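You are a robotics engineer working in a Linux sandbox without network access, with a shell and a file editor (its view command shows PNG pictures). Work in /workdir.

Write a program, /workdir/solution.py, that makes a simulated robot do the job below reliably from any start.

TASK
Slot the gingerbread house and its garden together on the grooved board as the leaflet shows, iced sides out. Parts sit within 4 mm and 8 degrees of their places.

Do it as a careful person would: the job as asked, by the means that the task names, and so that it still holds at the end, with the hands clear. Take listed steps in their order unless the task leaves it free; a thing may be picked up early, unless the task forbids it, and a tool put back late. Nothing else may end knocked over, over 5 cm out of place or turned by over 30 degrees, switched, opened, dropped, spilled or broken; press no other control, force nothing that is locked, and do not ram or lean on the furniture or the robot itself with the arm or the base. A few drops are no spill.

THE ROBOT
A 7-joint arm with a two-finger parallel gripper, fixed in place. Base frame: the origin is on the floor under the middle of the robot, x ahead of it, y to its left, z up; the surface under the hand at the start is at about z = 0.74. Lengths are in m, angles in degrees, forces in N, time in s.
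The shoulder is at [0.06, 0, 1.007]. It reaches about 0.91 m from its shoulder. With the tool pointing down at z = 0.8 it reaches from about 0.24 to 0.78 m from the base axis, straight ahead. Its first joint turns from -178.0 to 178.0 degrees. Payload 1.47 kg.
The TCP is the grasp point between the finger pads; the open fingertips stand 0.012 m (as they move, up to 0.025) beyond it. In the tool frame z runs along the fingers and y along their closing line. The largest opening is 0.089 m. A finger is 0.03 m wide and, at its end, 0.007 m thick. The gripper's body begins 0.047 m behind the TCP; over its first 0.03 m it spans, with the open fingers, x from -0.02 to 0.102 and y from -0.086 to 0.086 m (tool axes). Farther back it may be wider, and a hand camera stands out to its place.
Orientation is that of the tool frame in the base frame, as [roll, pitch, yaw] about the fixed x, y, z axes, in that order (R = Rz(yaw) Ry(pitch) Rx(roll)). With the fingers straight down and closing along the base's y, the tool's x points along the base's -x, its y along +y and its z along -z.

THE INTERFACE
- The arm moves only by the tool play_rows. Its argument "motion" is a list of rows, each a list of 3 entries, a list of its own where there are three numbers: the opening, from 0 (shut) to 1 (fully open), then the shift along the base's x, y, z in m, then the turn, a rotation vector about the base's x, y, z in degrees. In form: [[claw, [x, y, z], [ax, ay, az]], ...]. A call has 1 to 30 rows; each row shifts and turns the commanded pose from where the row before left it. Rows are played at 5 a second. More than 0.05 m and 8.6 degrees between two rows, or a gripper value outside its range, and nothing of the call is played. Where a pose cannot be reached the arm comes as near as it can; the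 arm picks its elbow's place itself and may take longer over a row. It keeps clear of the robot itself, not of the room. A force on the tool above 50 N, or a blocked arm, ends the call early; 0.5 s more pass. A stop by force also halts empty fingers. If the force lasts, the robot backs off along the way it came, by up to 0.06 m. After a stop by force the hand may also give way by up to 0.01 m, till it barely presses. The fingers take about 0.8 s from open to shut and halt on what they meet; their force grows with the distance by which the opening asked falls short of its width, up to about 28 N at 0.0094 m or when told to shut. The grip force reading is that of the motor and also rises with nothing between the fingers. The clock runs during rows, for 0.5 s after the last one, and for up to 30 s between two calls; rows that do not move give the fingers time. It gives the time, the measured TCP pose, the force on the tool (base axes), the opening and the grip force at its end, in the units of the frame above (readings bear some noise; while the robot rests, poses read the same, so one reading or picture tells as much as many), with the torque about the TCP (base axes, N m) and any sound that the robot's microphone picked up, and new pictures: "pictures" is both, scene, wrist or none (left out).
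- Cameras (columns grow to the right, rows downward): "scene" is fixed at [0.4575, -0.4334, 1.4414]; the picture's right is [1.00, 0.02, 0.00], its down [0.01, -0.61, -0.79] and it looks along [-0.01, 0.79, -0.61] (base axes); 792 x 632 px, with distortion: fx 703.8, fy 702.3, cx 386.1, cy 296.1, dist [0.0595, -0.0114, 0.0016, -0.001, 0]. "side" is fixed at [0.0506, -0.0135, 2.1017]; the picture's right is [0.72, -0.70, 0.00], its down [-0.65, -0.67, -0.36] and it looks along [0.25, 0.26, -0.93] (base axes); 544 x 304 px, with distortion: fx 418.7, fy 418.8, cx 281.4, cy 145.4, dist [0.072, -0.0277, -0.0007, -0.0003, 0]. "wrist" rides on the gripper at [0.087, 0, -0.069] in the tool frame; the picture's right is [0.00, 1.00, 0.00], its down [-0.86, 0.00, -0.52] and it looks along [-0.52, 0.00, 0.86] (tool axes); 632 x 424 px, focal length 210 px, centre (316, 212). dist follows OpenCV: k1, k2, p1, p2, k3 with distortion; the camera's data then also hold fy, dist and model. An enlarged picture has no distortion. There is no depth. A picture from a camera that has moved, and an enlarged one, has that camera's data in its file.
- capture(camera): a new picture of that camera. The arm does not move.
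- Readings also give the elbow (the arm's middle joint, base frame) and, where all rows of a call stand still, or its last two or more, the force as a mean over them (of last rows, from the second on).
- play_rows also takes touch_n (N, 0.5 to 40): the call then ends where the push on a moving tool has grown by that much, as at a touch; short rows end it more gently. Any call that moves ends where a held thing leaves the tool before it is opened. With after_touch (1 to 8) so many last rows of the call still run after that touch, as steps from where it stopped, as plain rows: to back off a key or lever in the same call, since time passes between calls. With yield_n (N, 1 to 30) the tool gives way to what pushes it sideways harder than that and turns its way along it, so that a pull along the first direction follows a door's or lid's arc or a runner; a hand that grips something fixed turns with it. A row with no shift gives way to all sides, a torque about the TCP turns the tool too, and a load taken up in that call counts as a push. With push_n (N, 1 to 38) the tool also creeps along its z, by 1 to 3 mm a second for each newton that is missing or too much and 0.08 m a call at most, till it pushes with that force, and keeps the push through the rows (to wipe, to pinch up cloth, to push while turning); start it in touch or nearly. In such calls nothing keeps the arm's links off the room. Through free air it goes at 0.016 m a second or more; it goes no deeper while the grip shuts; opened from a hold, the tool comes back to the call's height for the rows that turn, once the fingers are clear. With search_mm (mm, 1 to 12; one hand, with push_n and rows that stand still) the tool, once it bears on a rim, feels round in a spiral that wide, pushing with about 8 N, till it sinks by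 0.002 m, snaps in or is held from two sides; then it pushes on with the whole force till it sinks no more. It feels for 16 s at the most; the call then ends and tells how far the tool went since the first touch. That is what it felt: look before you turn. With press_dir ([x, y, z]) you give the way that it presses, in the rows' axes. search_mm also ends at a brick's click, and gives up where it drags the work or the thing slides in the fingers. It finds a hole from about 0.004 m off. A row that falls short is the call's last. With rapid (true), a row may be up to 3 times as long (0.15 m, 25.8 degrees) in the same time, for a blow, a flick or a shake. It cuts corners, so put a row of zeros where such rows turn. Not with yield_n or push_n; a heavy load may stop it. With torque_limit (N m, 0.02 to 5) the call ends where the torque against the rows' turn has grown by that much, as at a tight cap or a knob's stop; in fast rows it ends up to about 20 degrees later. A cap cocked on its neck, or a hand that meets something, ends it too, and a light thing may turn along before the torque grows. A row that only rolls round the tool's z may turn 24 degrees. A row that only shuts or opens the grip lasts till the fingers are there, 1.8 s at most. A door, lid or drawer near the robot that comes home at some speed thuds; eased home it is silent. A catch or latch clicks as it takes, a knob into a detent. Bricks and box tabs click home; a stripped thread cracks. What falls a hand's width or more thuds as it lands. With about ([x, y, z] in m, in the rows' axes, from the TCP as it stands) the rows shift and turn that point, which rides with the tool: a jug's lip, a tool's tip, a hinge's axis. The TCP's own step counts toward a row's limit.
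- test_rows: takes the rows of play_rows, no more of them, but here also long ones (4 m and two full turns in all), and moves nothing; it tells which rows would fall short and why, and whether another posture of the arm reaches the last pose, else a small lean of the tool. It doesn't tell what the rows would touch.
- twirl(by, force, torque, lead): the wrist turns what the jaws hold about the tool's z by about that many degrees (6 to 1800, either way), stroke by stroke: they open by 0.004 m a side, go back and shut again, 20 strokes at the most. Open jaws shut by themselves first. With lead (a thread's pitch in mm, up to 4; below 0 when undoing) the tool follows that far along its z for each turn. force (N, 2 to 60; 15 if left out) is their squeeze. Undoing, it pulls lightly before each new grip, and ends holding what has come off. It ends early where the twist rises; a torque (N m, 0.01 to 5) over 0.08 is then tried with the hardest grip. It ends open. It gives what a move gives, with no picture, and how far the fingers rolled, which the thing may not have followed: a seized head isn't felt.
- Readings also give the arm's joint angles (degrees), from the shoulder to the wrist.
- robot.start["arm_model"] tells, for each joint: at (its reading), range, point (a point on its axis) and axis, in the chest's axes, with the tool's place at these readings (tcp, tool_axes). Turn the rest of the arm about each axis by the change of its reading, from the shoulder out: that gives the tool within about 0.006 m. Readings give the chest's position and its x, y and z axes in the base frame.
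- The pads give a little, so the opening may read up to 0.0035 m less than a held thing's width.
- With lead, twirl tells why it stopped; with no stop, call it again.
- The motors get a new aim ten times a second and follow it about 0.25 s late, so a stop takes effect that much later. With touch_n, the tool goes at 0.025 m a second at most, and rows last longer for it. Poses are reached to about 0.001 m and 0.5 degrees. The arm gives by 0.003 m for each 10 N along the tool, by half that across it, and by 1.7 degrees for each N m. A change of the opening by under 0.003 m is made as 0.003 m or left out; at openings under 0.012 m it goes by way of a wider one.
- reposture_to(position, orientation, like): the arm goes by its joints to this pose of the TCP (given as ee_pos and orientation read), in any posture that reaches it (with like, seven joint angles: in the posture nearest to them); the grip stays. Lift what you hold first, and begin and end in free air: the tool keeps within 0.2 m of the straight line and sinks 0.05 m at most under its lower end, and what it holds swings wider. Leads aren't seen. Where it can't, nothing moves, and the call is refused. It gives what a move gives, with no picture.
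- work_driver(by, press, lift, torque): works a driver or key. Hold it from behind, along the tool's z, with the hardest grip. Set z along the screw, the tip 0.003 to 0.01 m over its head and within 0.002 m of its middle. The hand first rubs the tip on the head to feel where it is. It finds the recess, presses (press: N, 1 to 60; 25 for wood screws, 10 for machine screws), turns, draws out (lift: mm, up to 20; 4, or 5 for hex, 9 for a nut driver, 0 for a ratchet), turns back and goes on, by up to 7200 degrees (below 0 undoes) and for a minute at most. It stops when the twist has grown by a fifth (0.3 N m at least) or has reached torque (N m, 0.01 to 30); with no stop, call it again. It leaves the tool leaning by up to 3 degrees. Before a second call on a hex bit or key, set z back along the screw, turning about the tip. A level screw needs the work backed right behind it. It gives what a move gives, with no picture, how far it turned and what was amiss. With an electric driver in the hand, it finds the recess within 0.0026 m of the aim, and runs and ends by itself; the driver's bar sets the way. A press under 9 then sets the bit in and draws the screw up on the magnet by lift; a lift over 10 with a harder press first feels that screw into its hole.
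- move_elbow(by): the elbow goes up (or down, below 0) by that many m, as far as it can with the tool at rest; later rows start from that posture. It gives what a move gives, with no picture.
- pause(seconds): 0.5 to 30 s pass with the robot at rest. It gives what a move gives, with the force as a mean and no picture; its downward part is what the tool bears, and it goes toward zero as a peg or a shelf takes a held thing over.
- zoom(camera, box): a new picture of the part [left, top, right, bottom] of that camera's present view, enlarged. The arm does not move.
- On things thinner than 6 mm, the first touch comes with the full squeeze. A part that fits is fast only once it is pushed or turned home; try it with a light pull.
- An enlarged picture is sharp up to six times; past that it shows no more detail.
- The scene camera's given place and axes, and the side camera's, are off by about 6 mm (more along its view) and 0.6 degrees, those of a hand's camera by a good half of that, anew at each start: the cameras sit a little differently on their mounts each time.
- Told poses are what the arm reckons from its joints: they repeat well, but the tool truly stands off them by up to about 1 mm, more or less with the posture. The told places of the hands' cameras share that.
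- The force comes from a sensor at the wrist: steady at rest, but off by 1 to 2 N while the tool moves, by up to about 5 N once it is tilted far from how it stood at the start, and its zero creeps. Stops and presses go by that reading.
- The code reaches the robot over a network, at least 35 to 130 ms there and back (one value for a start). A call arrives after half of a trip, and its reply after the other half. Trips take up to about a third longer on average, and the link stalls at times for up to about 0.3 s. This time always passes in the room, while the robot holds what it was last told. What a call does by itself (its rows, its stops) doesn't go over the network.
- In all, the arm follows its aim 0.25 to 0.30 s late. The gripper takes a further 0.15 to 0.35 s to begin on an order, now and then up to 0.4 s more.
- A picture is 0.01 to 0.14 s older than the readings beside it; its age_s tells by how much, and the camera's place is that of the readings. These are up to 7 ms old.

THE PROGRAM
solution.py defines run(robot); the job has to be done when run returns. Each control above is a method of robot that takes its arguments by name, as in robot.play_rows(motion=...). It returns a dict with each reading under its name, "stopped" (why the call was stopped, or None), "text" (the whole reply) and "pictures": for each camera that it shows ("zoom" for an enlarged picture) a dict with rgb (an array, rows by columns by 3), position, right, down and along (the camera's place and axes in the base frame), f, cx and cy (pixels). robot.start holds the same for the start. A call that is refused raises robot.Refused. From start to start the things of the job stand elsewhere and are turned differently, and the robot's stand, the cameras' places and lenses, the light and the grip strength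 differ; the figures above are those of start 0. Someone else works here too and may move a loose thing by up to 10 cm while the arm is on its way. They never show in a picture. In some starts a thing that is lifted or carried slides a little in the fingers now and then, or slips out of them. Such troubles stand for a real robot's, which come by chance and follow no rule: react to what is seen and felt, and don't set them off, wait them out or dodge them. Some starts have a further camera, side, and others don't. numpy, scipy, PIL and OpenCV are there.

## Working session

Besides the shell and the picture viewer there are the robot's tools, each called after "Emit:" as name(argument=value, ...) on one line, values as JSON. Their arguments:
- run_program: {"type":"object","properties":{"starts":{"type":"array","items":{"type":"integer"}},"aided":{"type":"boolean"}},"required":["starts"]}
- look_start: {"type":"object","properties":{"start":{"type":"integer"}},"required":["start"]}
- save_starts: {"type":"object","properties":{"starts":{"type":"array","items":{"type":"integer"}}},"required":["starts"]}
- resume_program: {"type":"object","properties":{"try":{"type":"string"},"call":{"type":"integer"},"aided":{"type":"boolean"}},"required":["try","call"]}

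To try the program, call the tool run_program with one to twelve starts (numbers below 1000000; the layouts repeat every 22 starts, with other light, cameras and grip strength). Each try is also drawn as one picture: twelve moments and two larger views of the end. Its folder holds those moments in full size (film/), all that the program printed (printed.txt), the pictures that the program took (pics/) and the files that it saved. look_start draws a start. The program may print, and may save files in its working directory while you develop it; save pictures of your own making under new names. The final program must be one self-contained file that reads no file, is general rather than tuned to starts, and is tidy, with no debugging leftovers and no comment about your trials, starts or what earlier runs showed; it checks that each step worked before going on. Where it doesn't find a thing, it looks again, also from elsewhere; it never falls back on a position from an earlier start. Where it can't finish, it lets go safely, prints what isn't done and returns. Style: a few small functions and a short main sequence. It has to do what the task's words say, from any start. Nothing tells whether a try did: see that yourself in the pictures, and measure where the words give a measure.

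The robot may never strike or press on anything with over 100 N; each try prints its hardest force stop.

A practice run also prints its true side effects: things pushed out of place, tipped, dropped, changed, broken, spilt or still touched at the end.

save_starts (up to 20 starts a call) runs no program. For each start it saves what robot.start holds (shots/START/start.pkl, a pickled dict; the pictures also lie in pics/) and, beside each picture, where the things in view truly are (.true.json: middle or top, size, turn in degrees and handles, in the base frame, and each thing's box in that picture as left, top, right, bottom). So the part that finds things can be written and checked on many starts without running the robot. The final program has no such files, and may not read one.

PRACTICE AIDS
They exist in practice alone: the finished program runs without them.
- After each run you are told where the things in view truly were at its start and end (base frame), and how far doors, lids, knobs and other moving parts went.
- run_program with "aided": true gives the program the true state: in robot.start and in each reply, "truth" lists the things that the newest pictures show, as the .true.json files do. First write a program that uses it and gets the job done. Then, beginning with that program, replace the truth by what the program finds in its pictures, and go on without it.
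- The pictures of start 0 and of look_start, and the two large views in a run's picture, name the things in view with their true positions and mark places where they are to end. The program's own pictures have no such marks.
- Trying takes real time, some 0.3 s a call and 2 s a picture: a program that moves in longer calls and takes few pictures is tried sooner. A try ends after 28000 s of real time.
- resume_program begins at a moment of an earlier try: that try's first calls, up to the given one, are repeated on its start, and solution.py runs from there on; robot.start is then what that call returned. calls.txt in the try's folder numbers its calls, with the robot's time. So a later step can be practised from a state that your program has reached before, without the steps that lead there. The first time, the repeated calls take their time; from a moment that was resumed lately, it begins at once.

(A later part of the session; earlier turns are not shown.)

```bash
cd /workdir && wc src/*.py && cat src/a_model.py src/b_vision.py
```

```text
  194  1216  8429 src/a_model.py
  335  2232 18208 src/b_vision.py
  209  1270 10485 src/c_arm.py
  225  1459 12367 src/d_table.py
  282  1980 15016 src/e_plan.py
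  225  1218 10034 src/f_job.py
 1470  9375 74539 total
"""Builds the gingerbread house and its garden on the grooved board, in the leaflet's order.

Lengths are in mm and angles in degrees; poses are 4 x 4 matrices. A part's frame has its origin
in the middle of its foot, x along it, z up and the iced side toward -y.
"""
import collections
import functools
import heapq
import itertools
import math

import cv2
import numpy as np
from numpy.linalg import inv, norm
from scipy.optimize import least_squares
from scipy.spatial import cKDTree
from scipy.spatial.transform import Rotation


# ---------------------------------------------------------------- geometry

def pose(x=0, y=0, z=0, rx=0, ry=0, rz=0):
    matrix = np.eye(4)
    matrix[:3, :3] = Rotation.from_euler('xyz', [rx, ry, rz], degrees=True).as_matrix()
    matrix[:3, 3] = x, y, z
    return matrix


def moved(matrix, points):
    return np.asarray(points, float) @ matrix[:3, :3].T + matrix[:3, 3]


def shifted(matrix, shift):
    """The pose, or poses, shifted along the base's axes."""
    matrix = matrix.copy()
    matrix[..., :3, 3] += shift
    return matrix


def raised(matrix, height):
    return shifted(matrix, (0, 0, height))


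def turn_between(a, b):
    return Rotation.from_matrix(b[:3, :3] @ a[:3, :3].T).as_rotvec(degrees=True)


def turned(matrix, turn, pivot):
    """The pose turned by a rotation vector about a point of the base frame."""
    spin = np.eye(4)
    spin[:3, :3] = Rotation.from_rotvec(turn, degrees=True).as_matrix()
    spin[:3, 3] = pivot - spin[:3, :3] @ pivot
    return spin @ matrix


def apart(a, b):
    return norm(b[:3, 3] - a[:3, 3]), norm(turn_between(a, b))


def line(a, b, step):
    """Poses from a (left out) to b, at most step mm and 8 degrees apart."""
    shift, turn = b[:3, 3] - a[:3, 3], turn_between(a, b)
    count = max(1, math.ceil(max(norm(shift) / step, norm(turn) / min(8, step))))
    return [shifted(turned(a, turn * t, a[:3, 3]), shift * t) for t in np.arange(1, count + 1) / count]


def prism(outline, low, high, axis=1):
    outline = np.array(outline, float)
    return np.stack([np.insert(outline, axis, low, 1), np.insert(outline, axis, high, 1)])


def box(x0, x1, y0, y1, z0, z1):
    return prism([(x0, y0), (x1, y0), (x1, y1), (x0, y1)], z0, z1, axis=2)


def mirrored(half):
    return half + [(-x, z) for x, z in half[::-1] if x]


def oblong(x, y):
    return [(-x, y), (-x, -y), (x, -y), (x, y), (-x, y)]


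def inside(outline, spacing):
    """A grid of points within a flat outline."""
    outline = np.float32(outline)
    spans = (np.arange(low + spacing / 2, high, spacing) for low, high in zip(outline.min(0), outline.max(0)))
    points = [p for p in itertools.product(*spans) if cv2.pointPolygonTest(outline, np.float32(p), False) > 0]
    return np.reshape(points, (-1, 2))


def skin(solid, spacing):
    """Points spread over the surface of a prism."""
    axis = np.argmax(np.abs(solid[1, 0] - solid[0, 0]))
    flat, (low, high) = np.delete(solid[0], axis, 1), solid[:, 0, axis]
    rim = np.vstack([np.linspace(a, b, int(norm(b - a) // spacing) + 1, endpoint=False)
                     for a, b in zip(flat, np.roll(flat, -1, 0))])
    levels = np.linspace(low, high, max(2, round((high - low) / spacing)))
    return np.vstack([*prism(inside(flat, spacing), low, high, axis), *(np.insert(rim, axis, v, 1) for v in levels)])


# ---------------------------------------------------------------- the kit

THICK = 7
OUTLINES = {
    'gable': mirrored([(62, 0), (62, 56.5), (76.7, 76), (70.6, 82.2), (62, 73.5), (48.3, 87), (46.2, 84.5),
                       (46.2, 40), (37.8, 40), (37.8, 97.4), (0, 135)]),
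    'wall': mirrored([(37.8, 0), (37.8, 41), (46.2, 41), (46.2, 0), (65, 0), (65, 78)]),
    'roof': mirrored([(70, 0), (70, 85)]),
    'short tree': mirrored([(33, 0), (33, 10), (22, 34), (26, 34), (15, 66), (6.2, 66), (4.2, 63), (4.2, 33)]),
    'tall tree': mirrored([(0, 34), (4.2, 34), (4.2, 0), (33, 0), (33, 10), (22, 34), (26, 34), (15, 66), (18, 66),
                           (0, 98)]),
    'fence': mirrored([(32, 0), (32, 30), (24, 38), (16, 30), (8, 38), (0, 30)]),
    'dog': [(-28, 0), (28, 0), (28, 10), (16, 10), (16, 36), (31, 39), (32, 49), (23, 50), (19, 60), (13, 51), (7, 37),
            (-15, 35), (-22, 49), (-28, 46), (-23, 28), (-27, 10)],
    'chimney': mirrored([(0, 14), (14, 0), (18, 0), (18, 42)]),
}
ONE_SIDED = ('gable', 'wall', 'roof')                   # the kinds that are iced on one face only
RACKS = ((315, 53.0, ('fence', 'short tree', 'tall tree', 'wall', 'roof', 'window gable')),    # length, pitch, contents
         (275, 56.25, ('fence', 'dog', 'wall', 'roof', 'door gable')))
GROOVES = ((-45, 67, 63, [(-27, 27)]), (-45, -17, 63, [(-27, 27)]),             # x, y, end stops, rails
           (98, 45, 34, [(-30, -9), (9, 30)]), (100, -50, 29, [(-27, 27)]),
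           (-105, -80, 33, [(-27, 27)]), (15, -80, 33, [(-27, 27)]))
HOUSE = pose(-45, 25)
HOOK = (62, 73.5)                       # the notch of a gable in which a roof's lower edge rests
TABLE_Z = 740
FLAT = (3, 3, 0, 0, 0, 2)               # likely errors (x, y, z, rx, ry, rz) of a thing that stands on the table,
RACKED = (0.5, 0.5, 0, 2, 0, 0.5)       # of a part as it came in its rack,
LOOSE = (5, 1.5, 1.5, 3, 2, 1.5)        # of a part that has been handled,
SURE = (0.3, 0.3, 0.3, 0.3, 0.3, 0.3)   # and of one that has since been seen from all sides


class Thing:
    """Prisms by colour, at a pose that rides with a parent; surround is a line on the bare table round it."""

    def __init__(self, name, solids, local, parent=None, surround=(), spacing=6):
        self.name, self.solids, self.local, self.parent, self.surround = name, solids, local, parent, surround
        self.points = {colour: np.vstack([skin(s, spacing) for s in group]) for colour, group in solids.items()}
        self.cloud = np.vstack([np.zeros((0, 3)), *self.points.values()])
        self.slack, self.grooves = FLAT, []

    @property
    def pose(self):
        return self.local if self.parent is None else self.parent.pose @ self.local

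    def hand_over(self, parent, at):
        self.parent, self.local = parent, at if parent is None else inv(parent.pose) @ at


def make_part(name, local, parent=None):
    kind = 'gable' if 'gable' in name else name
    half = 12 if kind == 'chimney' else THICK / 2
    solids = {'brown': [prism(OUTLINES[kind], -half, half)]}
    if kind == 'chimney':
        solids['icing'] = [box(-17, 17, -11, 11, 42, 43.5)]
    part = Thing(name, solids, local, parent, oblong(30, 24))
    part.kind, part.slack = kind, RACKED if parent else FLAT
    part.middle = np.array([0, 0, np.max(OUTLINES[kind], 0)[1] / 2])
    part.span = 150 + 2 * part.middle[2]            # how much a close picture of it shows
    part.missed = []                    # grips that failed where it now lies
    return part


def rail(side, gap, width, height):
    return np.array([(gap, 0), (gap + width, 0), (gap + width, height), (gap + 2, height), (gap, height - 2.6)]) * (side, 1)


def make_board():
    rails = []
    for (x, y, stop, spans), side in itertools.product(GROOVES, (1, -1)):
        rails += [prism(rail(side, 4, 4, 8.8) + (y, 0), x + a, x + b, axis=0) for a, b in spans]
        rails.append(prism(rail(side, stop, 4, 7) + (x, 0), y - 6, y + 6))
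    plate = mirrored([(145, -100), (150, -95), (150, 95), (145, 100)])
    solids = {'green': rails, 'white': [prism(plate, -8, 0, axis=2)]}
    board = Thing('board', solids, pose(z=TABLE_Z + 10), surround=oblong(162, 112), spacing=10)
    board.grooves = [(pose(x, y), stop) for x, y, stop, _ in GROOVES]
    return board


def make_rack(length, pitch, names):
    places = pitch * (np.arange(len(names)) - (len(names) - 1) / 2)
    rails = [prism(rail(side, 4.5, 5, 12) + (y, 0), -50, 50, axis=0) for y in places for side in (1, -1)]
    solids = {'wood': [box(-55, 55, -length / 2, length / 2, -7, 0), *rails]}
    rack = Thing('rack', solids, pose(z=TABLE_Z + 8), surround=oblong(80, length / 2 + 12), spacing=10)
    rack.grooves = [(pose(y=y), 100) for y in places]
    return [rack] + [make_part(name, pose(y=y), rack) for y, name in zip(places, names)]


def make_leaflet():
    sheet = prism([(0, 0), (2, 0), (143, 265), (141, 265)], -210, 210, axis=0)
    surround = [(-230, 30), (-230, -15), (0, -15), (230, -15), (230, 30)]
    return Thing('leaflet', {'white': [sheet]}, pose(z=TABLE_Z), surround=surround, spacing=15)


# ---------------------------------------------------------------- vision

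LAYERS = ('icing', 'brown', 'green', 'wood', 'white')       # each is taken to hide those after it


def ramp(value, low, high):
    return np.clip((value - low) / (high - low), 0, 1)


def colour_maps(rgb):
    """How well each pixel fits each material, from 0 to 1."""
    smooth = cv2.GaussianBlur(rgb, (0, 0), 0.8) + 4
    red, blue = np.log(smooth[..., 0] / smooth[..., 1]), np.log(smooth[..., 2] / smooth[..., 1])
    brown = ramp(red + 0.6 * blue, 0.02, 0.14) * ramp(red, 0.2, 0.35)
    table = ramp(blue - red, 0.04, 0.2) * ramp(blue, -0.12, -0.02)
    white = (1 - table) * ramp(np.hypot(red, blue), 0.34, 0.2) * ramp(smooth[..., 1], 55, 95)
    return {'brown': brown, 'table': table, 'white': white, 'icing': white,
            'green': ramp(-red - blue, 0.2, 0.55) * ramp(-red, 0.05, 0.2),
            'wood': (1 - brown) * ramp(-blue, 0.12, 0.28) * ramp(red, 0, 0.1)}


def told_pose(picture):
    matrix = np.eye(4)
    matrix[:3] = np.stack([picture[key] for key in ('right', 'down', 'along', 'position')], 1) * (1, 1, 1, 1000)
    return matrix


class View:
    """A picture by a camera that rides on a carrier; blockers are convex solids that hide things from it."""

    def __init__(self, picture, camera, carrier, blockers):
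        self.rgb = picture['rgb'].astype(np.float32)
        self.maps = colour_maps(self.rgb)
        self.focal = np.array([picture['f'], picture.get('fy', picture['f'])])
        self.centre = np.array([picture['cx'], picture['cy']]) - 0.5
        self.radial = picture.get('dist', (0, 0))[:2]
        self.size = np.array(self.rgb.shape[1::-1])
        self.camera, self.carrier, self.blockers = camera, carrier, blockers

    @property
    def pose(self):
        return self.carrier @ self.camera.local

    def project(self, frame, points):
        """Pixels of points given in a frame; what lies behind the camera falls far outside."""
        seen = moved(inv(self.pose) @ frame, points)
        flat = seen[..., :2] / np.maximum(seen[..., 2:], 1)
        square = np.minimum((flat ** 2).sum(-1, keepdims=True), 1.5)
        return flat * (1 + self.radial[0] * square + self.radial[1] * square ** 2) * self.focal + self.centre

    def facing(self, thing):
        """The direction from a thing to the camera, in the thing's axes."""
        toward = moved(inv(thing.pose), self.pose[:3, 3])
        return toward / norm(toward)

    def covered(self, things=()):
        """Mask of what the hand and these things hide."""
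        mask = np.zeros(self.size[::-1], np.uint8)
        solids = [moved(thing.pose, solid) for thing in things for group in thing.solids.values() for solid in group]
        for solid in self.blockers + solids:
            pixels = self.project(np.eye(4), solid.reshape(-1, 3)).clip(-9e4, 9e4)
            cv2.fillConvexPoly(mask, cv2.convexHull(pixels.astype(np.int32)), 1)
        return mask


def sample(image, pixels, border=cv2.BORDER_REPLICATE):
    pixels = pixels.astype(np.float32)
    return cv2.remap(image, pixels[..., 0], pixels[..., 1], cv2.INTER_LINEAR, borderMode=border)


def contour(view, frame, solid, mask):
    """Paints a prism into the mask. Returns points on its contour and the contour's normals in the picture."""
    corners = view.project(frame, solid)
    if np.abs(corners).max() > 9e3:
        return np.zeros((0, 3)), np.zeros((0, 2))
    count = solid.shape[1]
    i = np.arange(count)
    j = (i + 1) % count
    faces = [corners[0], corners[1, ::-1], *np.stack([corners[0, j], corners[0, i], corners[1, i], corners[1, j]], 1)]
    for face in faces:
        cv2.fillPoly(mask, [np.round(face * 16).astype(np.int32)], 1, shift=4)
    facing = np.array([cv2.contourArea(face.astype(np.float32), True) > 0 for face in faces])
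    sides = facing[2:]
    a, b = np.vstack([np.c_[i, j][sides != facing[0]], np.c_[i, j][sides != facing[1]] + count,
                      np.c_[j, j + count][sides != sides[j]]]).T
    corners, solid = corners.reshape(-1, 2), solid.reshape(-1, 3)
    along = corners[b] - corners[a]
    counts = np.minimum((norm(along, axis=1) + 1) // 5, 200).astype(int)
    edge = np.repeat(np.arange(len(a)), counts)
    t = ((np.arange(len(edge)) - np.repeat(np.cumsum(counts) - counts, counts) + 0.5) / counts[edge])[:, None]
    normals = along[edge, ::-1] * (1, -1) / norm(along[edge], axis=1, keepdims=True)
    return solid[a[edge]] * (1 - t) + solid[b[edge]] * t, normals


def outlines(view, things):
    """Yields (thing, colour, points, pixels, outward normals) where a thing should border on another colour."""
    hidden = view.covered()
    for colour in LAYERS:
        mask = np.zeros_like(hidden)
        found = [(thing, [contour(view, thing.pose, solid, mask) for solid in thing.solids[colour]])
                 for thing in things if colour in thing.solids and (colour != 'icing' or view.facing(thing)[2] > 0.2)]
        blocked = cv2.dilate(hidden, np.ones((7, 7), np.uint8))
        for thing, pieces in found:
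            points, normals = (np.vstack(column) for column in zip(*pieces))
            pixels = view.project(thing.pose, points)
            keep = ((pixels > 6) & (pixels < view.size - 7)).all(1)
            if colour == 'brown' and thing.parent is not None and thing.parent.grooves:
                keep &= moved(thing.local, points)[:, 2] > 12                    # a foot is behind rails
            if colour == 'white':
                keep &= points[:, 2] > -1                                        # the board's side may lie in shade
            points, pixels, normals = points[keep], pixels[keep], normals[keep]
            at = lambda image, shift: image[tuple(np.round(pixels + shift * normals).astype(int).T[::-1])].astype(int)
            outward = (at(mask, -2) - at(mask, 2)) * (1 - at(blocked, 0))
            keep = outward != 0
            if keep.any():
                yield thing, colour, points[keep], pixels[keep], (normals * outward[:, None])[keep]
        hidden |= mask


def find_edges(view, colour, pixels, normals, reach):
    """How far along each normal the colour truly ends, and whether it was seen to."""
    steps = np.arange(-reach - 5, reach + 5.1, 0.5)
    probes = pixels[:, None] + steps[:, None] * normals[:, None]
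    fall = cv2.filter2D(sample(view.maps[colour], probes), -1, np.sign(np.arange(6., -7, -1))[None] / 6)
    best = 10 + np.argmax((fall * (1 - 0.3 * (steps / reach) ** 2))[:, 10:-10], 1)
    rows = np.arange(len(pixels))
    window = sample(view.rgb, probes)[rows[:, None], best[:, None] + np.arange(-6, 7)]
    contrast = window[:, :2].mean(1) - window[:, -2:].mean(1)
    slope = np.einsum('nkc,nc->nk', -np.diff(window, axis=1), contrast).clip(0) ** 2
    return steps[best] + slope @ np.arange(-2.75, 3, 0.5) / (slope.sum(1) + 1e-9), fall[rows, best] > 0.35


def fit(views, things, freedom, reaches=(12, 6, 3)):
    """Moves the things in freedom ({thing: likely x, y, z, rx, ry, rz}) till the outlines meet the pictures.

    Returns for each thing the share of its outline that was met; of a hidden thing, 0.4."""
    first = {thing: thing.local for thing in freedom}
    scale = np.concatenate([np.array(likely, float) for likely in freedom.values()])
    free = scale > 0
    watched = [thing for thing in things if thing in freedom or thing.parent in freedom]

    def errors(guess, matches):
        steps = np.zeros(len(scale))
        steps[free] = guess * scale[free]
        for thing, step in zip(freedom, steps.reshape(-1, 6)):
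            thing.local = first[thing] @ pose(*step)
        return [((view.project(thing.pose, points) - goals) * normals).sum(1)
                for view, thing, points, goals, normals in matches]

    def costs(guess, matches, softness):
        miss = np.concatenate(errors(guess, matches) + [np.zeros(0)]) / softness
        return np.r_[np.sign(miss) * np.sqrt(np.log1p(miss ** 2)), guess * 1.5]

    guess = np.zeros(free.sum())
    for reach in reaches:
        matches, expected, met = [], dict.fromkeys(things, 0), dict.fromkeys(things, 0)
        for view in views:
            for thing, colour, points, pixels, normals in outlines(view, things):
                if thing in watched:
                    unit = max(1, 0.85 * view.focal[0] / norm((thing.pose - view.pose)[:3, 3]))      # a pixel, or a mm
                    shift, seen = find_edges(view, colour, pixels, normals, reach * unit)
                    shift += 0.45 * unit * (colour == 'brown')                  # its rim is too dark to count
                    goals = pixels + shift[:, None] * normals
                    matches.append((view, thing, points[seen], goals[seen], normals[seen] / unit))
                    expected[thing] += len(points)
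        guess = least_squares(costs, guess, args=(matches, max(0.7, reach / 5)), max_nfev=10).x
        for match, miss in zip(matches, errors(guess, matches)):
            met[match[1]] += (np.abs(miss) < 1.5).sum()
    return {thing: (met[thing] + 4) / (expected[thing] + 10) for thing in watched}


def clues(family):
    """Flat layers (colour, height, points) of a thing and its riders, and of the bare table round it."""
    root = family[0]
    layers = {}
    for thing in family:
        for colour, points in thing.points.items():
            points = moved(inv(root.pose) @ thing.pose, points)
            points = points[(points[:, 2] < 140) & ((points[:, 2] > 0) | (colour != 'brown'))]
            band = np.ceil(points[:, 2] / 20)
            for level in np.unique(band):
                layers.setdefault((colour, level), []).append(points[band == level])
    found = [(colour, root.pose[2, 3] + np.vstack(group)[:, 2].mean(), np.vstack(group)[:, :2])
             for (colour, _), group in layers.items()]
    ring = np.vstack([np.linspace(a, b, 15) for a, b in zip(root.surround, root.surround[1:])])
    return found + [('table', TABLE_Z, ring)]


def level_grid(centre, radius, cell):
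    span = np.arange(-radius, radius, cell)
    return np.concatenate(np.meshgrid(centre[0] + span, centre[1] + span, [0]), axis=2)


def survey_map(views, images, weights, grid, height):
    """The weighted mean, over the views, of what their images show at a level grid."""
    pixels = [view.project(pose(z=height), grid) for view in views]
    total = sum(sample(i * w, p, cv2.BORDER_CONSTANT) for i, w, p in zip(images, weights, pixels))
    return total / (0.3 + sum(sample(w, p, cv2.BORDER_CONSTANT) for w, p in zip(weights, pixels)))


def search(family, views, centre, radius, cell, known):
    """Tries every place and heading on the table round centre, passing over what is known. Gives the best pose."""
    layers = clues(family)
    half = int(max(norm(points, axis=1).max() for _, _, points in layers) / cell) + 2
    grid = level_grid(centre, radius + half * cell, cell)
    clear = [1 - view.covered(known).astype(np.float32) for view in views]
    evidence = [survey_map(views, [view.maps[colour] for view in views], clear, grid, z) for colour, z, _ in layers]
    best = (0, family[0].pose)
    for heading in range(0, 360, 5):
        scores = {}
        for (colour, _, points), layer in zip(layers, evidence):
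            kernel = np.zeros((2 * half + 1, 2 * half + 1), np.float32)
            cells = np.round(points @ pose(rz=heading)[:2, :2].T / cell).astype(int) + half
            np.add.at(kernel, tuple(cells.T[::-1]), 1 / len(points))
            scores.setdefault(colour, []).append(cv2.filter2D(layer, -1, kernel, borderType=cv2.BORDER_CONSTANT))
        total = np.prod([np.mean(group, 0) + 0.3 * (colour == 'green') for colour, group in scores.items()], 0)
        total *= norm(grid[..., :2] - centre[:2], axis=2) < radius
        at = np.unravel_index(total.argmax(), total.shape)
        if total[at] > best[0]:
            best = (total[at], pose(*grid[at][:2], family[0].pose[2, 3], rz=heading))
    return best[1]


def stray(view, known, corners):
    """A map of gingerbread that nothing known explains: 1 there, -1 elsewhere, 0 where it cannot be told."""
    pixels = np.dstack(np.meshgrid(*map(np.arange, view.size)))
    rays = np.insert((pixels - view.centre) / view.focal, 2, 1, axis=2) @ view.pose[:3, :3].T
    edges = np.insert(corners, 2, TABLE_Z, 1) - view.pose[:3, 3]
    sides = np.cross(edges, np.roll(edges, -1, 0))
    on_top = (rays @ sides.T * (sides @ edges.mean(0)) > 0).all(2)                # the floor may be brown too
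    blocked = cv2.dilate(view.covered(known), np.ones((5, 5), np.uint8))
    return np.minimum(2 * view.maps['brown'] - 1, on_top) * (1 - blocked)


def sightings(views, maps, centre):
    """Places where the views' maps agree on stray gingerbread, the largest first."""
    grid = level_grid(centre, 600, 6)
    heights = TABLE_Z + np.arange(6, 180, 12)
    votes = np.array([sum(sample(image, view.project(pose(z=z), grid), cv2.BORDER_CONSTANT)
                          for view, image in zip(views, maps)) - (z - TABLE_Z) / 400 for z in heights])
    score = cv2.GaussianBlur((votes.max(0) - 1.2).clip(0), (0, 0), 3)
    while score.max() > 0.04:
        at = np.unravel_index(score.argmax(), score.shape)
        yield grid[at] + (0, 0, heights[votes[:, at[0], at[1]].argmax()])
        score *= norm(grid - grid[at], axis=2) > 100


def surface(part):
    """Points strewn over a part's brown surface, about its middle, with their normals."""
    random = np.random.default_rng(0)
    outline, half = np.array(OUTLINES[part.kind], float), part.cloud[:, 1].max()
    along = np.roll(outline, -1, 0) - outline
    rim = np.vstack([np.linspace((*a, *step), (*a + step, *step), round(norm(step) * half / 2), endpoint=False)
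                     for a, step in zip(outline, along) if 'icing' not in part.solids or a[1] + step[1] / 2 < 42])
    outward = rim[:, :1:-1] * (1, -1) * np.sign(cv2.contourArea(np.float32(outline), True))
    spots = [np.c_[np.insert(rim[:, :2], 1, random.uniform(-half, half, len(rim)), 1), np.insert(outward, 1, 0, 1)]]
    spots += [[(x, side * half, z, 0, side, 0) for x, z in inside(outline, 2)] for side in (1, -1)]
    spots = random.choice(np.vstack(spots), 300, replace=False)
    return spots[:, :3] - part.middle, spots[:, 3:] / norm(spots[:, 3:], axis=1, keepdims=True)


def coverage(points, normals, turns, places, views, maps):
    """How much stray gingerbread a surface covers at each of many poses, less what else it covers."""
    spread, total = points @ turns.transpose(0, 2, 1) + places[:, None], 0
    for view, image in zip(views, maps):
        toward = np.einsum('ni,nij->nj', view.pose[:3, 3] - places, turns)
        areas = (toward @ normals.T).clip(0) / norm(toward, axis=1, keepdims=True) ** 3
        total += (areas * sample(image, view.project(np.eye(4), spread), cv2.BORDER_CONSTANT)).sum(1)
    return total


def is_stray(part, at, views, maps):
    """Whether a fair share of what a part would cover at a pose is stray gingerbread."""
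    covered = functools.partial(coverage, *surface(part), at[None, :3, :3], moved(at, [part.middle]), views)
    return covered(maps) > 0.08 * covered([np.ones_like(image) for image in maps])


def tumble(part, views, maps, centre):
    """Tries a part every way round near centre. Gives a few distinct poses that cover most stray gingerbread."""
    random = np.random.default_rng(0)
    points, normals = surface(part)

    def judge(turns, places):
        places[:, 2] = np.maximum(places[:, 2], TABLE_Z - (turns[:, 2] @ points.T).min(1))
        return coverage(points, normals, turns, places, views, maps)

    angles = random.uniform(-180, 180, (3000, 3))
    angles[:2000, :2] = random.choice((-90, 0, 90, 180), (2000, 2))
    turns = Rotation.from_euler('yxz', angles, degrees=True).as_matrix()
    places = centre + random.normal(size=(3000, 3)) * (15, 15, 30)
    scores = judge(turns, places)
    for size in np.geomspace(14, 1.5, 7):
        for _ in range(6 + int(40 / size)):
            steps = random.normal(size=(len(scores), 6)) * size * random.random((len(scores), 1))
            new = Rotation.from_rotvec(steps[:, 3:], degrees=True).as_matrix() @ turns, places + steps[:, :3]
            new_scores = judge(*new)
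            better = new_scores > scores
            turns[better], places[better], scores[better] = new[0][better], new[1][better], new_scores[better]
        best = np.argsort(-scores)[:int(0.55 * len(scores))]
        turns, places, scores = turns[best], places[best], scores[best]
    distinct = []
    for turn, place in zip(turns, places):
        at = np.vstack([np.c_[turn, place - turn @ part.middle], (0, 0, 0, 1)])
        if all(max(apart(at, other)) > 12 for other in distinct):
            distinct.append(at)
    return distinct[:8]


def lookalikes(part):
    """The turns about its middle after which a part fills about the same space."""
    if part.kind == 'chimney':
        turns = [pose(rx=rx) @ pose(ry=ry) @ pose(rz=rz) for rx, ry in ((0, 0), (0, 90), (0, 180), (0, 270), (90, 0), (270, 0))
                 for rz in (0, 90)]
    else:
        turns = [pose(rx=180), pose(ry=180), pose(rz=180)]
    return [pose(*part.middle) @ turn @ pose(*-part.middle) for turn in turns]


def faces_wrong(part, views, others):
    """Whether the icing is seen to be on the part's +y face, going by the middle of the face that is seen best."""
    patch = np.stack(np.meshgrid(np.arange(-30, 30, 0.5), 0, np.arange(22, 60, 0.5)), -1)[0]
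    iced, seen = np.zeros(2), np.zeros(2)
    for view in views:
        toward = moved(inv(part.pose), view.pose[:3, 3]) - part.middle
        face = int(toward[1] > 0)
        pixels = view.project(part.pose, patch + (0, (face - 0.5) * THICK, 0))
        before = [other for other in others if (moved(inv(part.pose) @ other.pose, other.middle)[1] > 0) == face]
        clear = 1 - cv2.dilate(view.covered(before), np.ones((9, 9), np.uint8))
        weights = sample(clear, pixels, cv2.BORDER_CONSTANT) * (toward[1] / norm(toward)) ** 2
        iced[face] += (weights * (sample(view.maps['brown'], pixels) < 0.5)).mean()
        seen[face] += weights.mean()
    face = seen.argmax()
    return seen[face] > 0.03 and (iced[face] > 0.11 * seen[face]) == face
```

```bash
cd /workdir && cat src/c_arm.py src/d_table.py
```

```text
# ---------------------------------------------------------------- the arm

SHOULDER = np.array([60, 0, 1007])
STRETCH = 632                           # the most that is asked of the arm, from shoulder to wrist
OPEN, TIP = 89, 22.5                    # the jaws' largest opening; shut fingertips beyond the TCP
DOWN = pose(rx=180)


class Trouble(Exception):
    """The job cannot go on."""


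class Mishap(Exception):
    """A move went wrong, and may be tried again."""


def tip_at(opening):
    return TIP - 10.5 * (opening / OPEN) ** 2


def hand_boxes(opening):
    """The hand as boxes (x0, x1, y0, y1, z0, z1) in the tool frame; the last two are its camera."""
    half, tip, link = opening / 2, tip_at(opening), 55 + 0.35 * opening
    finger = [(-16, 16, half, half + 7, tip - 40, tip), (-8, 8, half + 7, half + 14, -14, tip - 8.5),
              (-14, 14, half, half + 17, -47, -14)]
    return np.array(finger + [(x0, x1, -y1, -y0, z0, z1) for x0, x1, y0, y1, z0, z1 in finger] + [
        (-7, 7, -link, link, -65, -38), (-27, 27, -53, 53, -70, -48), (-38, 38, -53, 53, -150, -70),
        (-58, -35, -20, 20, -120, -82), (-45, 45, -45, 45, -300, -150),
        (37, 90, -7, 7, -135, -90), (76, 110, -13, 13, -100, -66)])


def posture(tools):
    """How far the arm is stretched, and how far its last joint is rolled, at these poses."""
    x, y, z = np.einsum('...i,...ij->j...', tools[..., :3, 3] - 247 * tools[..., :3, 2] - SHOULDER, tools[..., :3, :3])
    return np.hypot(z, np.hypot(x, y) - 76), np.degrees(np.arctan2(y, x))


def clearance(tool, opening, cloud, floor=TABLE_Z):
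    """The gap, up to 30, between the hand or the wrist joint and the nearest of the points, or the table."""
    boxes = hand_boxes(opening)
    points = moved(inv(tool), cloud)
    near = points[(np.abs(points - (25, 0, -140)) < (115, 116, 195)).all(1), None]
    gaps = norm(np.maximum(boxes[:, ::2] - near, near - boxes[:, 1::2]).clip(0), axis=2)
    lowest = np.minimum(boxes[:, ::2] * tool[2, :3], boxes[:, 1::2] * tool[2, :3]).sum(1).min() + tool[2, 3]
    roll = math.radians(posture(tool)[1])
    wrist = moved(tool, (-76 * math.cos(roll), -76 * math.sin(roll), -247))
    return min(gaps.min(initial=30), lowest - floor, norm(cloud - wrist, axis=1).min(initial=wrist[2] - TABLE_Z) - 58)


def within_reach(tool, pivot):
    """The pose, leant toward the robot about a point of the tool frame as far as the reach needs."""
    pivot = moved(tool, pivot)
    axis = np.cross(pivot - SHOULDER, (0, 0, 1))
    for _ in range(120):
        if posture(tool)[0] <= STRETCH:
            break
        tool = turned(tool, 0.5 * axis / norm(axis), pivot)
    return tool


def to_polar(tool):
    """Bearing, radius and height of a pose, with its roll and its two leans as seen from the first joint."""
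    x, y, z = tool[:3, 3] - SHOULDER * (1, 1, 0)
    bearing = math.degrees(math.atan2(y, x))
    axes = (pose(rz=-bearing) @ tool @ DOWN)[:3, :3]
    return np.array([bearing, math.hypot(x, y), z, *Rotation.from_matrix(axes).as_euler('zyx', degrees=True)])


def from_polar(bearing, radius, z, roll=0, lean_in=0, lean_aside=0):
    return (pose(*SHOULDER[:2], rz=bearing) @ pose(radius, 0, z, rx=lean_aside) @ pose(ry=lean_in) @ pose(rz=roll)
            @ DOWN)


def crossing(start, end, height, pivot):
    """A straight way from above one pose to above another, on which the hand never rolls past its stop."""
    a, b = to_polar(start), to_polar(end)
    count = math.ceil(max(norm((end - start)[:2, 3]) / 30, *np.abs(b - a)[3:] / (7, 5, 5), 1))
    poses = []
    for t in np.linspace(0, 1, count + 1):
        bearing, radius = to_polar(shifted(start, (end - start)[:3, 3] * t))[:2]
        radius = max(radius, min(a[1], b[1], 450))
        poses.append(within_reach(from_polar(bearing, radius, height, *(a + (b - a) * t)[3:]), pivot))
    return poses


def rows_through(start, poses, opening):
    """The rows of a motion through the poses, rounded as the robot takes them, and the poses that they lead to."""
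    rows, aims = [], [start]
    for goal in poses:
        shift, turn = (goal - aims[-1])[:3, 3].round(1), turn_between(aims[-1], goal).round(1)
        rows.append([round(opening / OPEN, 2), (shift / 1000).tolist(), turn.tolist()])
        aims.append(shifted(turned(aims[-1], turn, aims[-1][:3, 3]), shift))
    return rows, aims


class Arm:
    """Moves the hand, keeps track of the pose it was last told to take, and takes the pictures."""

    def __init__(self, robot):
        self.robot, self.opening = robot, 30
        self.load = False               # whether it carries something
        self.hand = Thing('hand', {}, np.eye(4))
        self.take(robot.start)
        self.aim = self.hand.pose
        pictures = robot.start['pictures']
        self.cameras = {'wrist': Thing('camera', {}, inv(self.aim) @ told_pose(pictures['wrist'])),
                        'scene': Thing('camera', {}, told_pose(pictures['scene']))}

    def take(self, reading):
        self.hand.local = pose(*np.multiply(reading['ee_pos'], 1000), *reading['orientation'])
        self.width, self.joints = reading['width'] * 1000, reading['joint angles']
        self.gripping = self.width > 3 and reading['grasp_force'] > 2

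    def follow(self, poses, settle=2, **options):
        """Goes through the poses. Returns False if something stopped the hand on the way."""
        poses = list(poses)
        poses += [poses[-1] if poses else self.aim] * settle
        for first in range(0, len(poses), 30):
            rows, aims = rows_through(self.aim, poses[first:first + 30], self.opening)
            reading = self.robot.play_rows(motion=rows, **options)
            self.take(reading)
            self.aim = aims[-1]
            stopped = reading['stopped'] or 'out of reach' * ('out of reach' in reading['text'])
            if 'line' in stopped:
                passed = [p for a, b in zip(aims, aims[1:]) for p in line(a, b, 0.25)]
                self.aim = min(passed, key=lambda p: sum(apart(p, self.hand.pose)))
            elif stopped:
                self.aim = self.hand.pose
            if self.load and not self.gripping:
                self.load = False
                raise Mishap('it slipped out of the fingers')
            if stopped:
                return False
        return True

    def move(self, goal, step=10, **options):
        return self.follow(line(self.aim, goal, step), **options)

    def press(self, poses, force, **options):
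        """Goes through the poses, at whatever height keeps up a downward force."""
        self.follow(poses, settle=0, push_n=force, press_dir=[0, 0, -1], **options)
        self.aim = self.hand.pose

    def set_jaws(self, opening):
        self.opening = min(opening, OPEN)
        if not self.follow([], settle=3):
            self.follow([], settle=3)

    def glide(self, goal, pivot=(0, 0, TIP), step=10, **options):
        """A straight move, leaning where the reach needs it."""
        return self.through([within_reach(stop, pivot) for stop in line(self.aim, goal, step)], **options)

    def through(self, stops, **options):
        return self.follow([p for a, b in zip([self.aim] + stops, stops) for p in line(a, b, 45)], **options)

    def route(self, start, goal, height, pivot=(0, 0, TIP)):
        """Up to the height, across, and down to the goal."""
        height = max(height, start[2, 3], goal[2, 3])
        up, down = ([within_reach(stop, pivot) for stop in line(end, raised(end, height - end[2, 3]), 30)]
                    for end in (start, goal))
        return up + crossing(start, goal, height, pivot)[1:-1] + down[::-1] + [within_reach(goal, pivot)]

    def travel(self, goal, height, pivot=(0, 0, TIP)):
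        if not self.through(self.route(self.aim, goal, height, pivot)):
            self.reposture()
            if not self.through(self.route(self.aim, goal, height, pivot)):
                raise Mishap('the hand was stopped on its way')
        self.aim = shifted(self.aim, (self.hand.pose - self.aim)[:3, 3] / 4)      # keeps the reckoning from drifting

    def can_go(self, first, second):
        """Whether the arm can get to one pose and from there to another."""
        stops = [self.route(a, b, max(a[2, 3], b[2, 3]) + 60) for a, b in ((self.aim, first), (first, second))]
        poses = [way[int(i)] for way in stops for i in np.linspace(0, len(way) - 1, 15)]
        return 'would fall short' not in self.robot.test_rows(motion=rows_through(self.aim, poses, self.opening)[0])

    def reposture(self):
        """Goes high up and brings the arm back to its usual posture."""
        self.glide(raised(self.aim, max(0, 1080 - self.aim[2, 3])), step=25)
        bearing, radius, height, roll = to_polar(self.aim)[:4]
        goal = from_polar(bearing, np.clip(radius, 450, 550), height, np.clip(roll, -150, 150))
        angles = Rotation.from_matrix(goal[:3, :3]).as_euler('xyz', degrees=True)
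        self.take(self.robot.reposture_to(position=(goal[:3, 3] / 1000).tolist(), orientation=angles.tolist(),
                                          like=[bearing, 0, 0, 110, 0, 50, -roll]))
        self.aim = self.hand.pose

    def untwist(self):
        """Puts the posture right, should a move have flipped the wrist or swung the shoulder round."""
        if abs(self.joints[4]) > 90 or self.joints[5] < -20 or abs(self.joints[2]) > 135:
            self.reposture()

    def view(self, camera, picture):
        blockers = [moved(self.hand.pose, box(*limits)) for limits in hand_boxes(self.width)]
        if camera == 'wrist':
            return View(picture, self.cameras[camera], self.hand.pose, blockers[:-2])
        return View(picture, self.cameras[camera], np.eye(4), blockers)

    def look(self, camera='wrist'):
        return self.view(camera, self.robot.capture(camera=camera)['pictures'][camera])

    def look_closely(self, camera, point, span):
        """An enlarged picture that shows span mm round the point, as far as the camera's view goes."""
        whole = self.view(camera, self.robot.start['pictures'][camera])
        middle = whole.project(np.eye(4), point)
        size = whole.size * np.clip(span * whole.focal[1] / norm(point - whole.pose[:3, 3]) / whole.size[1], 1 / 6, 0.9)
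        corner = np.clip(middle - size / 2, 0, whole.size - size)
        limits = [int(value) for value in (*corner, *(corner + size))]
        return self.view(camera, self.robot.zoom(camera=camera, box=limits)['pictures']['zoom'])


# ---------------------------------------------------------------- what stands where

SEEN = 0.45                             # a thing is there if this share of its outline is met
CLEAR = 0.65                            # and surely so, if this share is
FIXED = (0, 0, 0, 0, 0, 0)
STAND_ERROR = (6, 6, 10, 0.6, 0.6, 0.6)


class Table:
    """The things found so far, and the corners of the table's top."""

    def __init__(self, arm):
        self.arm, self.things = arm, []
        self.board = make_board()
        self.corners = self.walls = np.zeros((0, 3))

    def family(self, root):
        return [root] + [thing for thing in self.things if thing.parent is root]

    def others(self, *left_out):
        return [thing for thing in self.things if thing not in left_out]

    def parts(self, *left_out):
        return [thing for thing in self.others(*left_out) if 'brown' in thing.solids]

    def cloud(self, near, *left_out, radius=330):
        points = np.vstack([self.walls] + [moved(thing.pose, thing.cloud) for thing in self.others(*left_out)])
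        return points[norm(points[:, :2] - near[:2, 3], axis=1) < radius]

    def top(self):
        return max([TABLE_Z + 140] + [moved(thing.pose, thing.cloud)[:, 2].max()
                                      for thing in self.things if thing.name != 'leaflet'])

    def overview(self, bearing, spread, radius=450):
        """Pictures of the table from high up, to both sides of the bearing."""
        side = 1 if to_polar(self.arm.aim)[0] > bearing else -1
        views = []
        for offset in (side * spread, 0, -side * spread):
            self.arm.travel(from_polar(bearing + offset, radius, 1050, lean_in=5 - radius / 10), 1050)
            views.append(self.arm.look())
        return views

    def look_round(self, point, span=None, spread=130):
        """Pictures of a point from four sides; with a span, enlarged ones."""
        bearing, radius = to_polar(pose(*point))[:2]
        height = self.top() + 90
        cloud = self.cloud(pose(*point), radius=600)
        views = []
        for aside, out in ((spread, 0), (0, 0.7 * spread), (-spread, 0), (0, -0.7 * spread)):
            for inward in (110, 160, 210, 260):
                reach = np.clip(radius + out - inward, 330, 620)
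                eye = from_polar(bearing + math.degrees(aside / radius) * (1.4 - inward / 275), reach, height,
                                 lean_in=max(out / 7 - 18, (300 - reach) / 5))
                if clearance(eye, self.arm.opening, cloud) > 29:
                    break
            self.arm.through(self.arm.route(self.arm.aim, eye, height))
            views.append(self.arm.look_closely('wrist', point, span) if span else self.arm.look())
        return views

    def recognise(self, root, views, centre, radius, freedom=()):
        """Searches the pictures for a thing that stands on the table. Tells whether its outline is truly there."""
        family, before = self.family(root), root.local
        passed_over = self.others(*family)
        small = root.name == 'chimney'
        for _ in range(3 if small else 1):
            found, fits = search(family, views, centre, radius, min(5 if small else 8, radius / 25), passed_over), []
            for turn in (0, 45, 90, 135) if small else (0,):
                root.local = found @ pose(rz=turn)
                met = fit(views, self.things, {root: (8, 8, 0, 0, 0, 20 if small else 6), **dict(freedom)},
                          (8, 5, 3) if small else (14, 7, 4, 3))
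                fits.append((np.median(list(met.values())), root.local))
            share, root.local = max(fits, key=lambda tried: tried[0])
            if share > SEEN:
                return True
            passed_over.append(Thing('decoy', root.solids, root.pose))
        root.local = before
        return False

    def find(self, family, views, centre, radius, freedom=()):
        """Adds a thing, looking again from other places until it is found."""
        self.things = self.others(*family) + family
        for elsewhere in ((45, 330), (15, 450), (65, 400), None):
            if self.recognise(family[0], views, centre, radius, freedom):
                return
            if elsewhere:
                views = self.overview(to_polar(pose(*centre))[0], *elsewhere)
        raise Trouble(f'the {family[0].name} was not found')

    def map_top(self, views):
        """Finds the corners of the table's top, and takes there to be walls at its far edges."""
        grid = level_grid(self.board.pose[:3, 3], 900, 10)
        clear = [1 - view.covered(self.things).astype(np.float32) for view in views]
        bare = survey_map(views, [view.maps['table'] for view in views], clear, grid, TABLE_Z) > 0.45
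        _, patches = cv2.connectedComponents(cv2.morphologyEx(np.uint8(bare), cv2.MORPH_OPEN, np.ones((5, 5), np.uint8)))
        things = self.cloud(self.board.pose, radius=900)[:, :2]
        beside = patches[cKDTree(things).query(grid[..., :2], distance_upper_bound=40)[0] < 40]
        points = np.vstack([grid[np.isin(patches, beside[beside > 0]), :2], things])
        self.corners = cv2.boxPoints(cv2.minAreaRect(points.astype(np.float32)))
        self.walls = np.array([(*foot, z) for a, b in zip(self.corners, np.roll(self.corners, -1, 0))
                               if a[0] * b[1] > a[1] * b[0] for foot in np.linspace(a, b, int(norm(b - a) / 25))
                               for z in range(TABLE_Z, 1300, 25)])

    def survey(self):
        """Finds everything, and measures on the board how the cameras truly sit."""
        arm, board = self.arm, self.board
        first = [arm.view(camera, arm.robot.start['pictures'][camera]) for camera in arm.cameras]
        mount = {arm.cameras['wrist']: (4, 4, 5, 0.5, 0.5, 0.5)}
        board.local = search([board], first, (450, 0), 750, 8, [])
        views = self.overview(to_polar(board.pose)[0], 30)
        scene = arm.look('scene')
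        self.find([board], views + [scene], board.pose[:3, 3], 300, {**mount, arm.cameras['scene']: STAND_ERROR})
        bearing, radius = to_polar(board.pose)[:2]
        near = []
        for roll in (-120, -40, 40, 120):
            arm.travel(from_polar(bearing, radius - 30, 930, roll), 930)
            near.append(arm.look())
        fit(views + near, [board], {board: (8, 8, 0.7, 0.2, 0.2, 4), **mount}, (12, 6, 3, 3))
        centre = board.pose[:3, 3]
        for rack in RACKS:
            self.find(make_rack(*rack), views, centre, 560)
        self.find([make_leaflet()], views, centre, 400)
        self.find([make_part('chimney', pose(z=TABLE_Z))], views, centre, 650)
        roots = {thing: FIXED for thing in self.things if thing.parent is None}
        fit([scene], self.things, {arm.cameras['scene']: STAND_ERROR, **roots}, (16, 8, 3, 3))
        self.map_top(views + near)

    def measure(self, thing, views):
        """Fits a thing, and what it stands in, to pictures. Gives the share of its outline that was met."""
        before = {member: member.local for member in (thing.parent, thing) if member}
        share, best = 0, before
        for reaches in ((3, 3), (12, 6, 3)):
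            met = fit(views, self.things, {member: member.slack for member in before}, reaches)[thing]
            if met > share * 1.15:
                share, best = met, {member: member.local for member in before} if met > SEEN else before
            for member in before:
                member.local = before[member]
        for member in before:
            member.local = best[member]
        return share

    def track(self, thing):
        """Measures a thing from where the hand is. If it is gone, finds it anew and returns False."""
        views = [self.arm.look()]
        root = thing.parent or thing
        if self.measure(thing, views) > SEEN:
            return True
        if root.grooves and self.measure(root, views) < SEEN:
            self.find(self.family(root), views, root.pose[:3, 3], 130)
        elif not thing.grooves and (thing.slack != FLAT or not self.recognise(thing, views, thing.pose[:3, 3], 130)):
            self.locate(thing)
        return False

    def confirm(self, part):
        """Takes a close look. Tells whether a part is about where it is thought to be, and measures it if so."""
        views = self.look_round(moved(part.pose, part.middle), part.span, 110)
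        part.slack = LOOSE
        if self.measure(part, views) < CLEAR:
            return False
        self.settle(part, part.parent, part.pose, views)
        return True

    def settle(self, part, parent, at, views):
        """Takes a pose that was measured in close pictures as sure, turned round if the icing is on the other side."""
        part.hand_over(parent, at)
        part.slack = SURE
        if part.kind in ONE_SIDED and faces_wrong(part, views, self.parts(part)):
            part.local = part.local @ pose(rz=180)

    def best_fit(self, part, views, guesses):
        """The share of its outline that is met, and the pose, where a part fits best near one of the guesses."""
        before, fits = part.pose, []
        for guess in guesses:
            part.hand_over(part.parent, guess)
            fits.append((fit(views, self.things, {part: (6, 4, 4, 5, 5, 5)}, (16, 8, 4))[part], part.pose))
        part.hand_over(part.parent, before)
        return max(fits, key=lambda tried: tried[0])

    def explain(self, part, views, maps, place, guesses):
        """The share of its outline that is met, and the pose, where a part best explains what is seen at a place."""
        slid = [guess @ pose(x) for guess in guesses for x in (0, -12, 12) if norm(moved(guess, part.middle) - place) < 90]
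        share, found = self.best_fit(part, views, slid + tumble(part, views, maps, place))
        other = self.best_fit(part, views, [found @ turn for turn in lookalikes(part)])
        share, found = other if other[0] > share + 0.03 else (share, found)
        twin = any(norm(moved(thing.pose, part.middle) - moved(found, part.middle)) < 15
                   for thing in self.others(part) if thing.name == part.name)
        return share if is_stray(part, found, views, maps) and not twin else 0, found

    def locate(self, part, *guesses):
        """Finds a part, whichever way it lies; the guesses are poses that it may well have. Gives the wide views."""
        guesses = [part.pose, *guesses]
        known = [thing for thing in self.others(part) if not thing.grooves]
        for centre, spread in ((moved(part.pose, part.middle), 130), (self.board.pose[:3, 3], 280)):
            views = self.look_round(centre, None, spread)
            maps = [stray(view, known, self.corners) for view in views]
            places = itertools.islice(sightings(views, maps, centre), 3)
            fits = [self.explain(part, views, maps, place, guesses) for place in places]
            for share, rough in sorted(fits, key=lambda tried: -tried[0]):
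                if share > 0 and self.identify(part, known, [rough] + guesses):
                    return views
        for guess in guesses:                   # it may be all but hidden among the others
            part.hand_over(None, guess)
            if self.confirm(part):
                return views
        raise Trouble(f'the {part.name} was not found again')

    def identify(self, part, known, guesses):
        """Takes a close look at how a part lies near the first guess. Tells whether it is truly there."""
        place = moved(guesses[0], part.middle)
        views = self.look_round(place, part.span)
        share, found = self.explain(part, views, [stray(view, known, self.corners) for view in views], place, guesses)
        if share < CLEAR:
            return False
        swapped = part.kind in ONE_SIDED and found[:3, 1] @ part.pose[:3, 1] < 0
        self.settle(part, None, found @ pose(rz=180 * swapped), views)
        return True

    def review(self, parts, views):
        """Finds anew those of the parts that the views show to have been pushed or knocked away."""
        for part in parts:
            share = fit(views, self.things, {part: (0.1,) * 6}, (4,))[part]
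            better, guess = self.best_fit(part, views, [part.pose @ pose(x) for x in (0, -20, 20)])
            if share < 0.3 or better > max(SEEN, 1.15 * share) and max(apart(guess, part.pose)) > 3:
                self.locate(part, guess)
```

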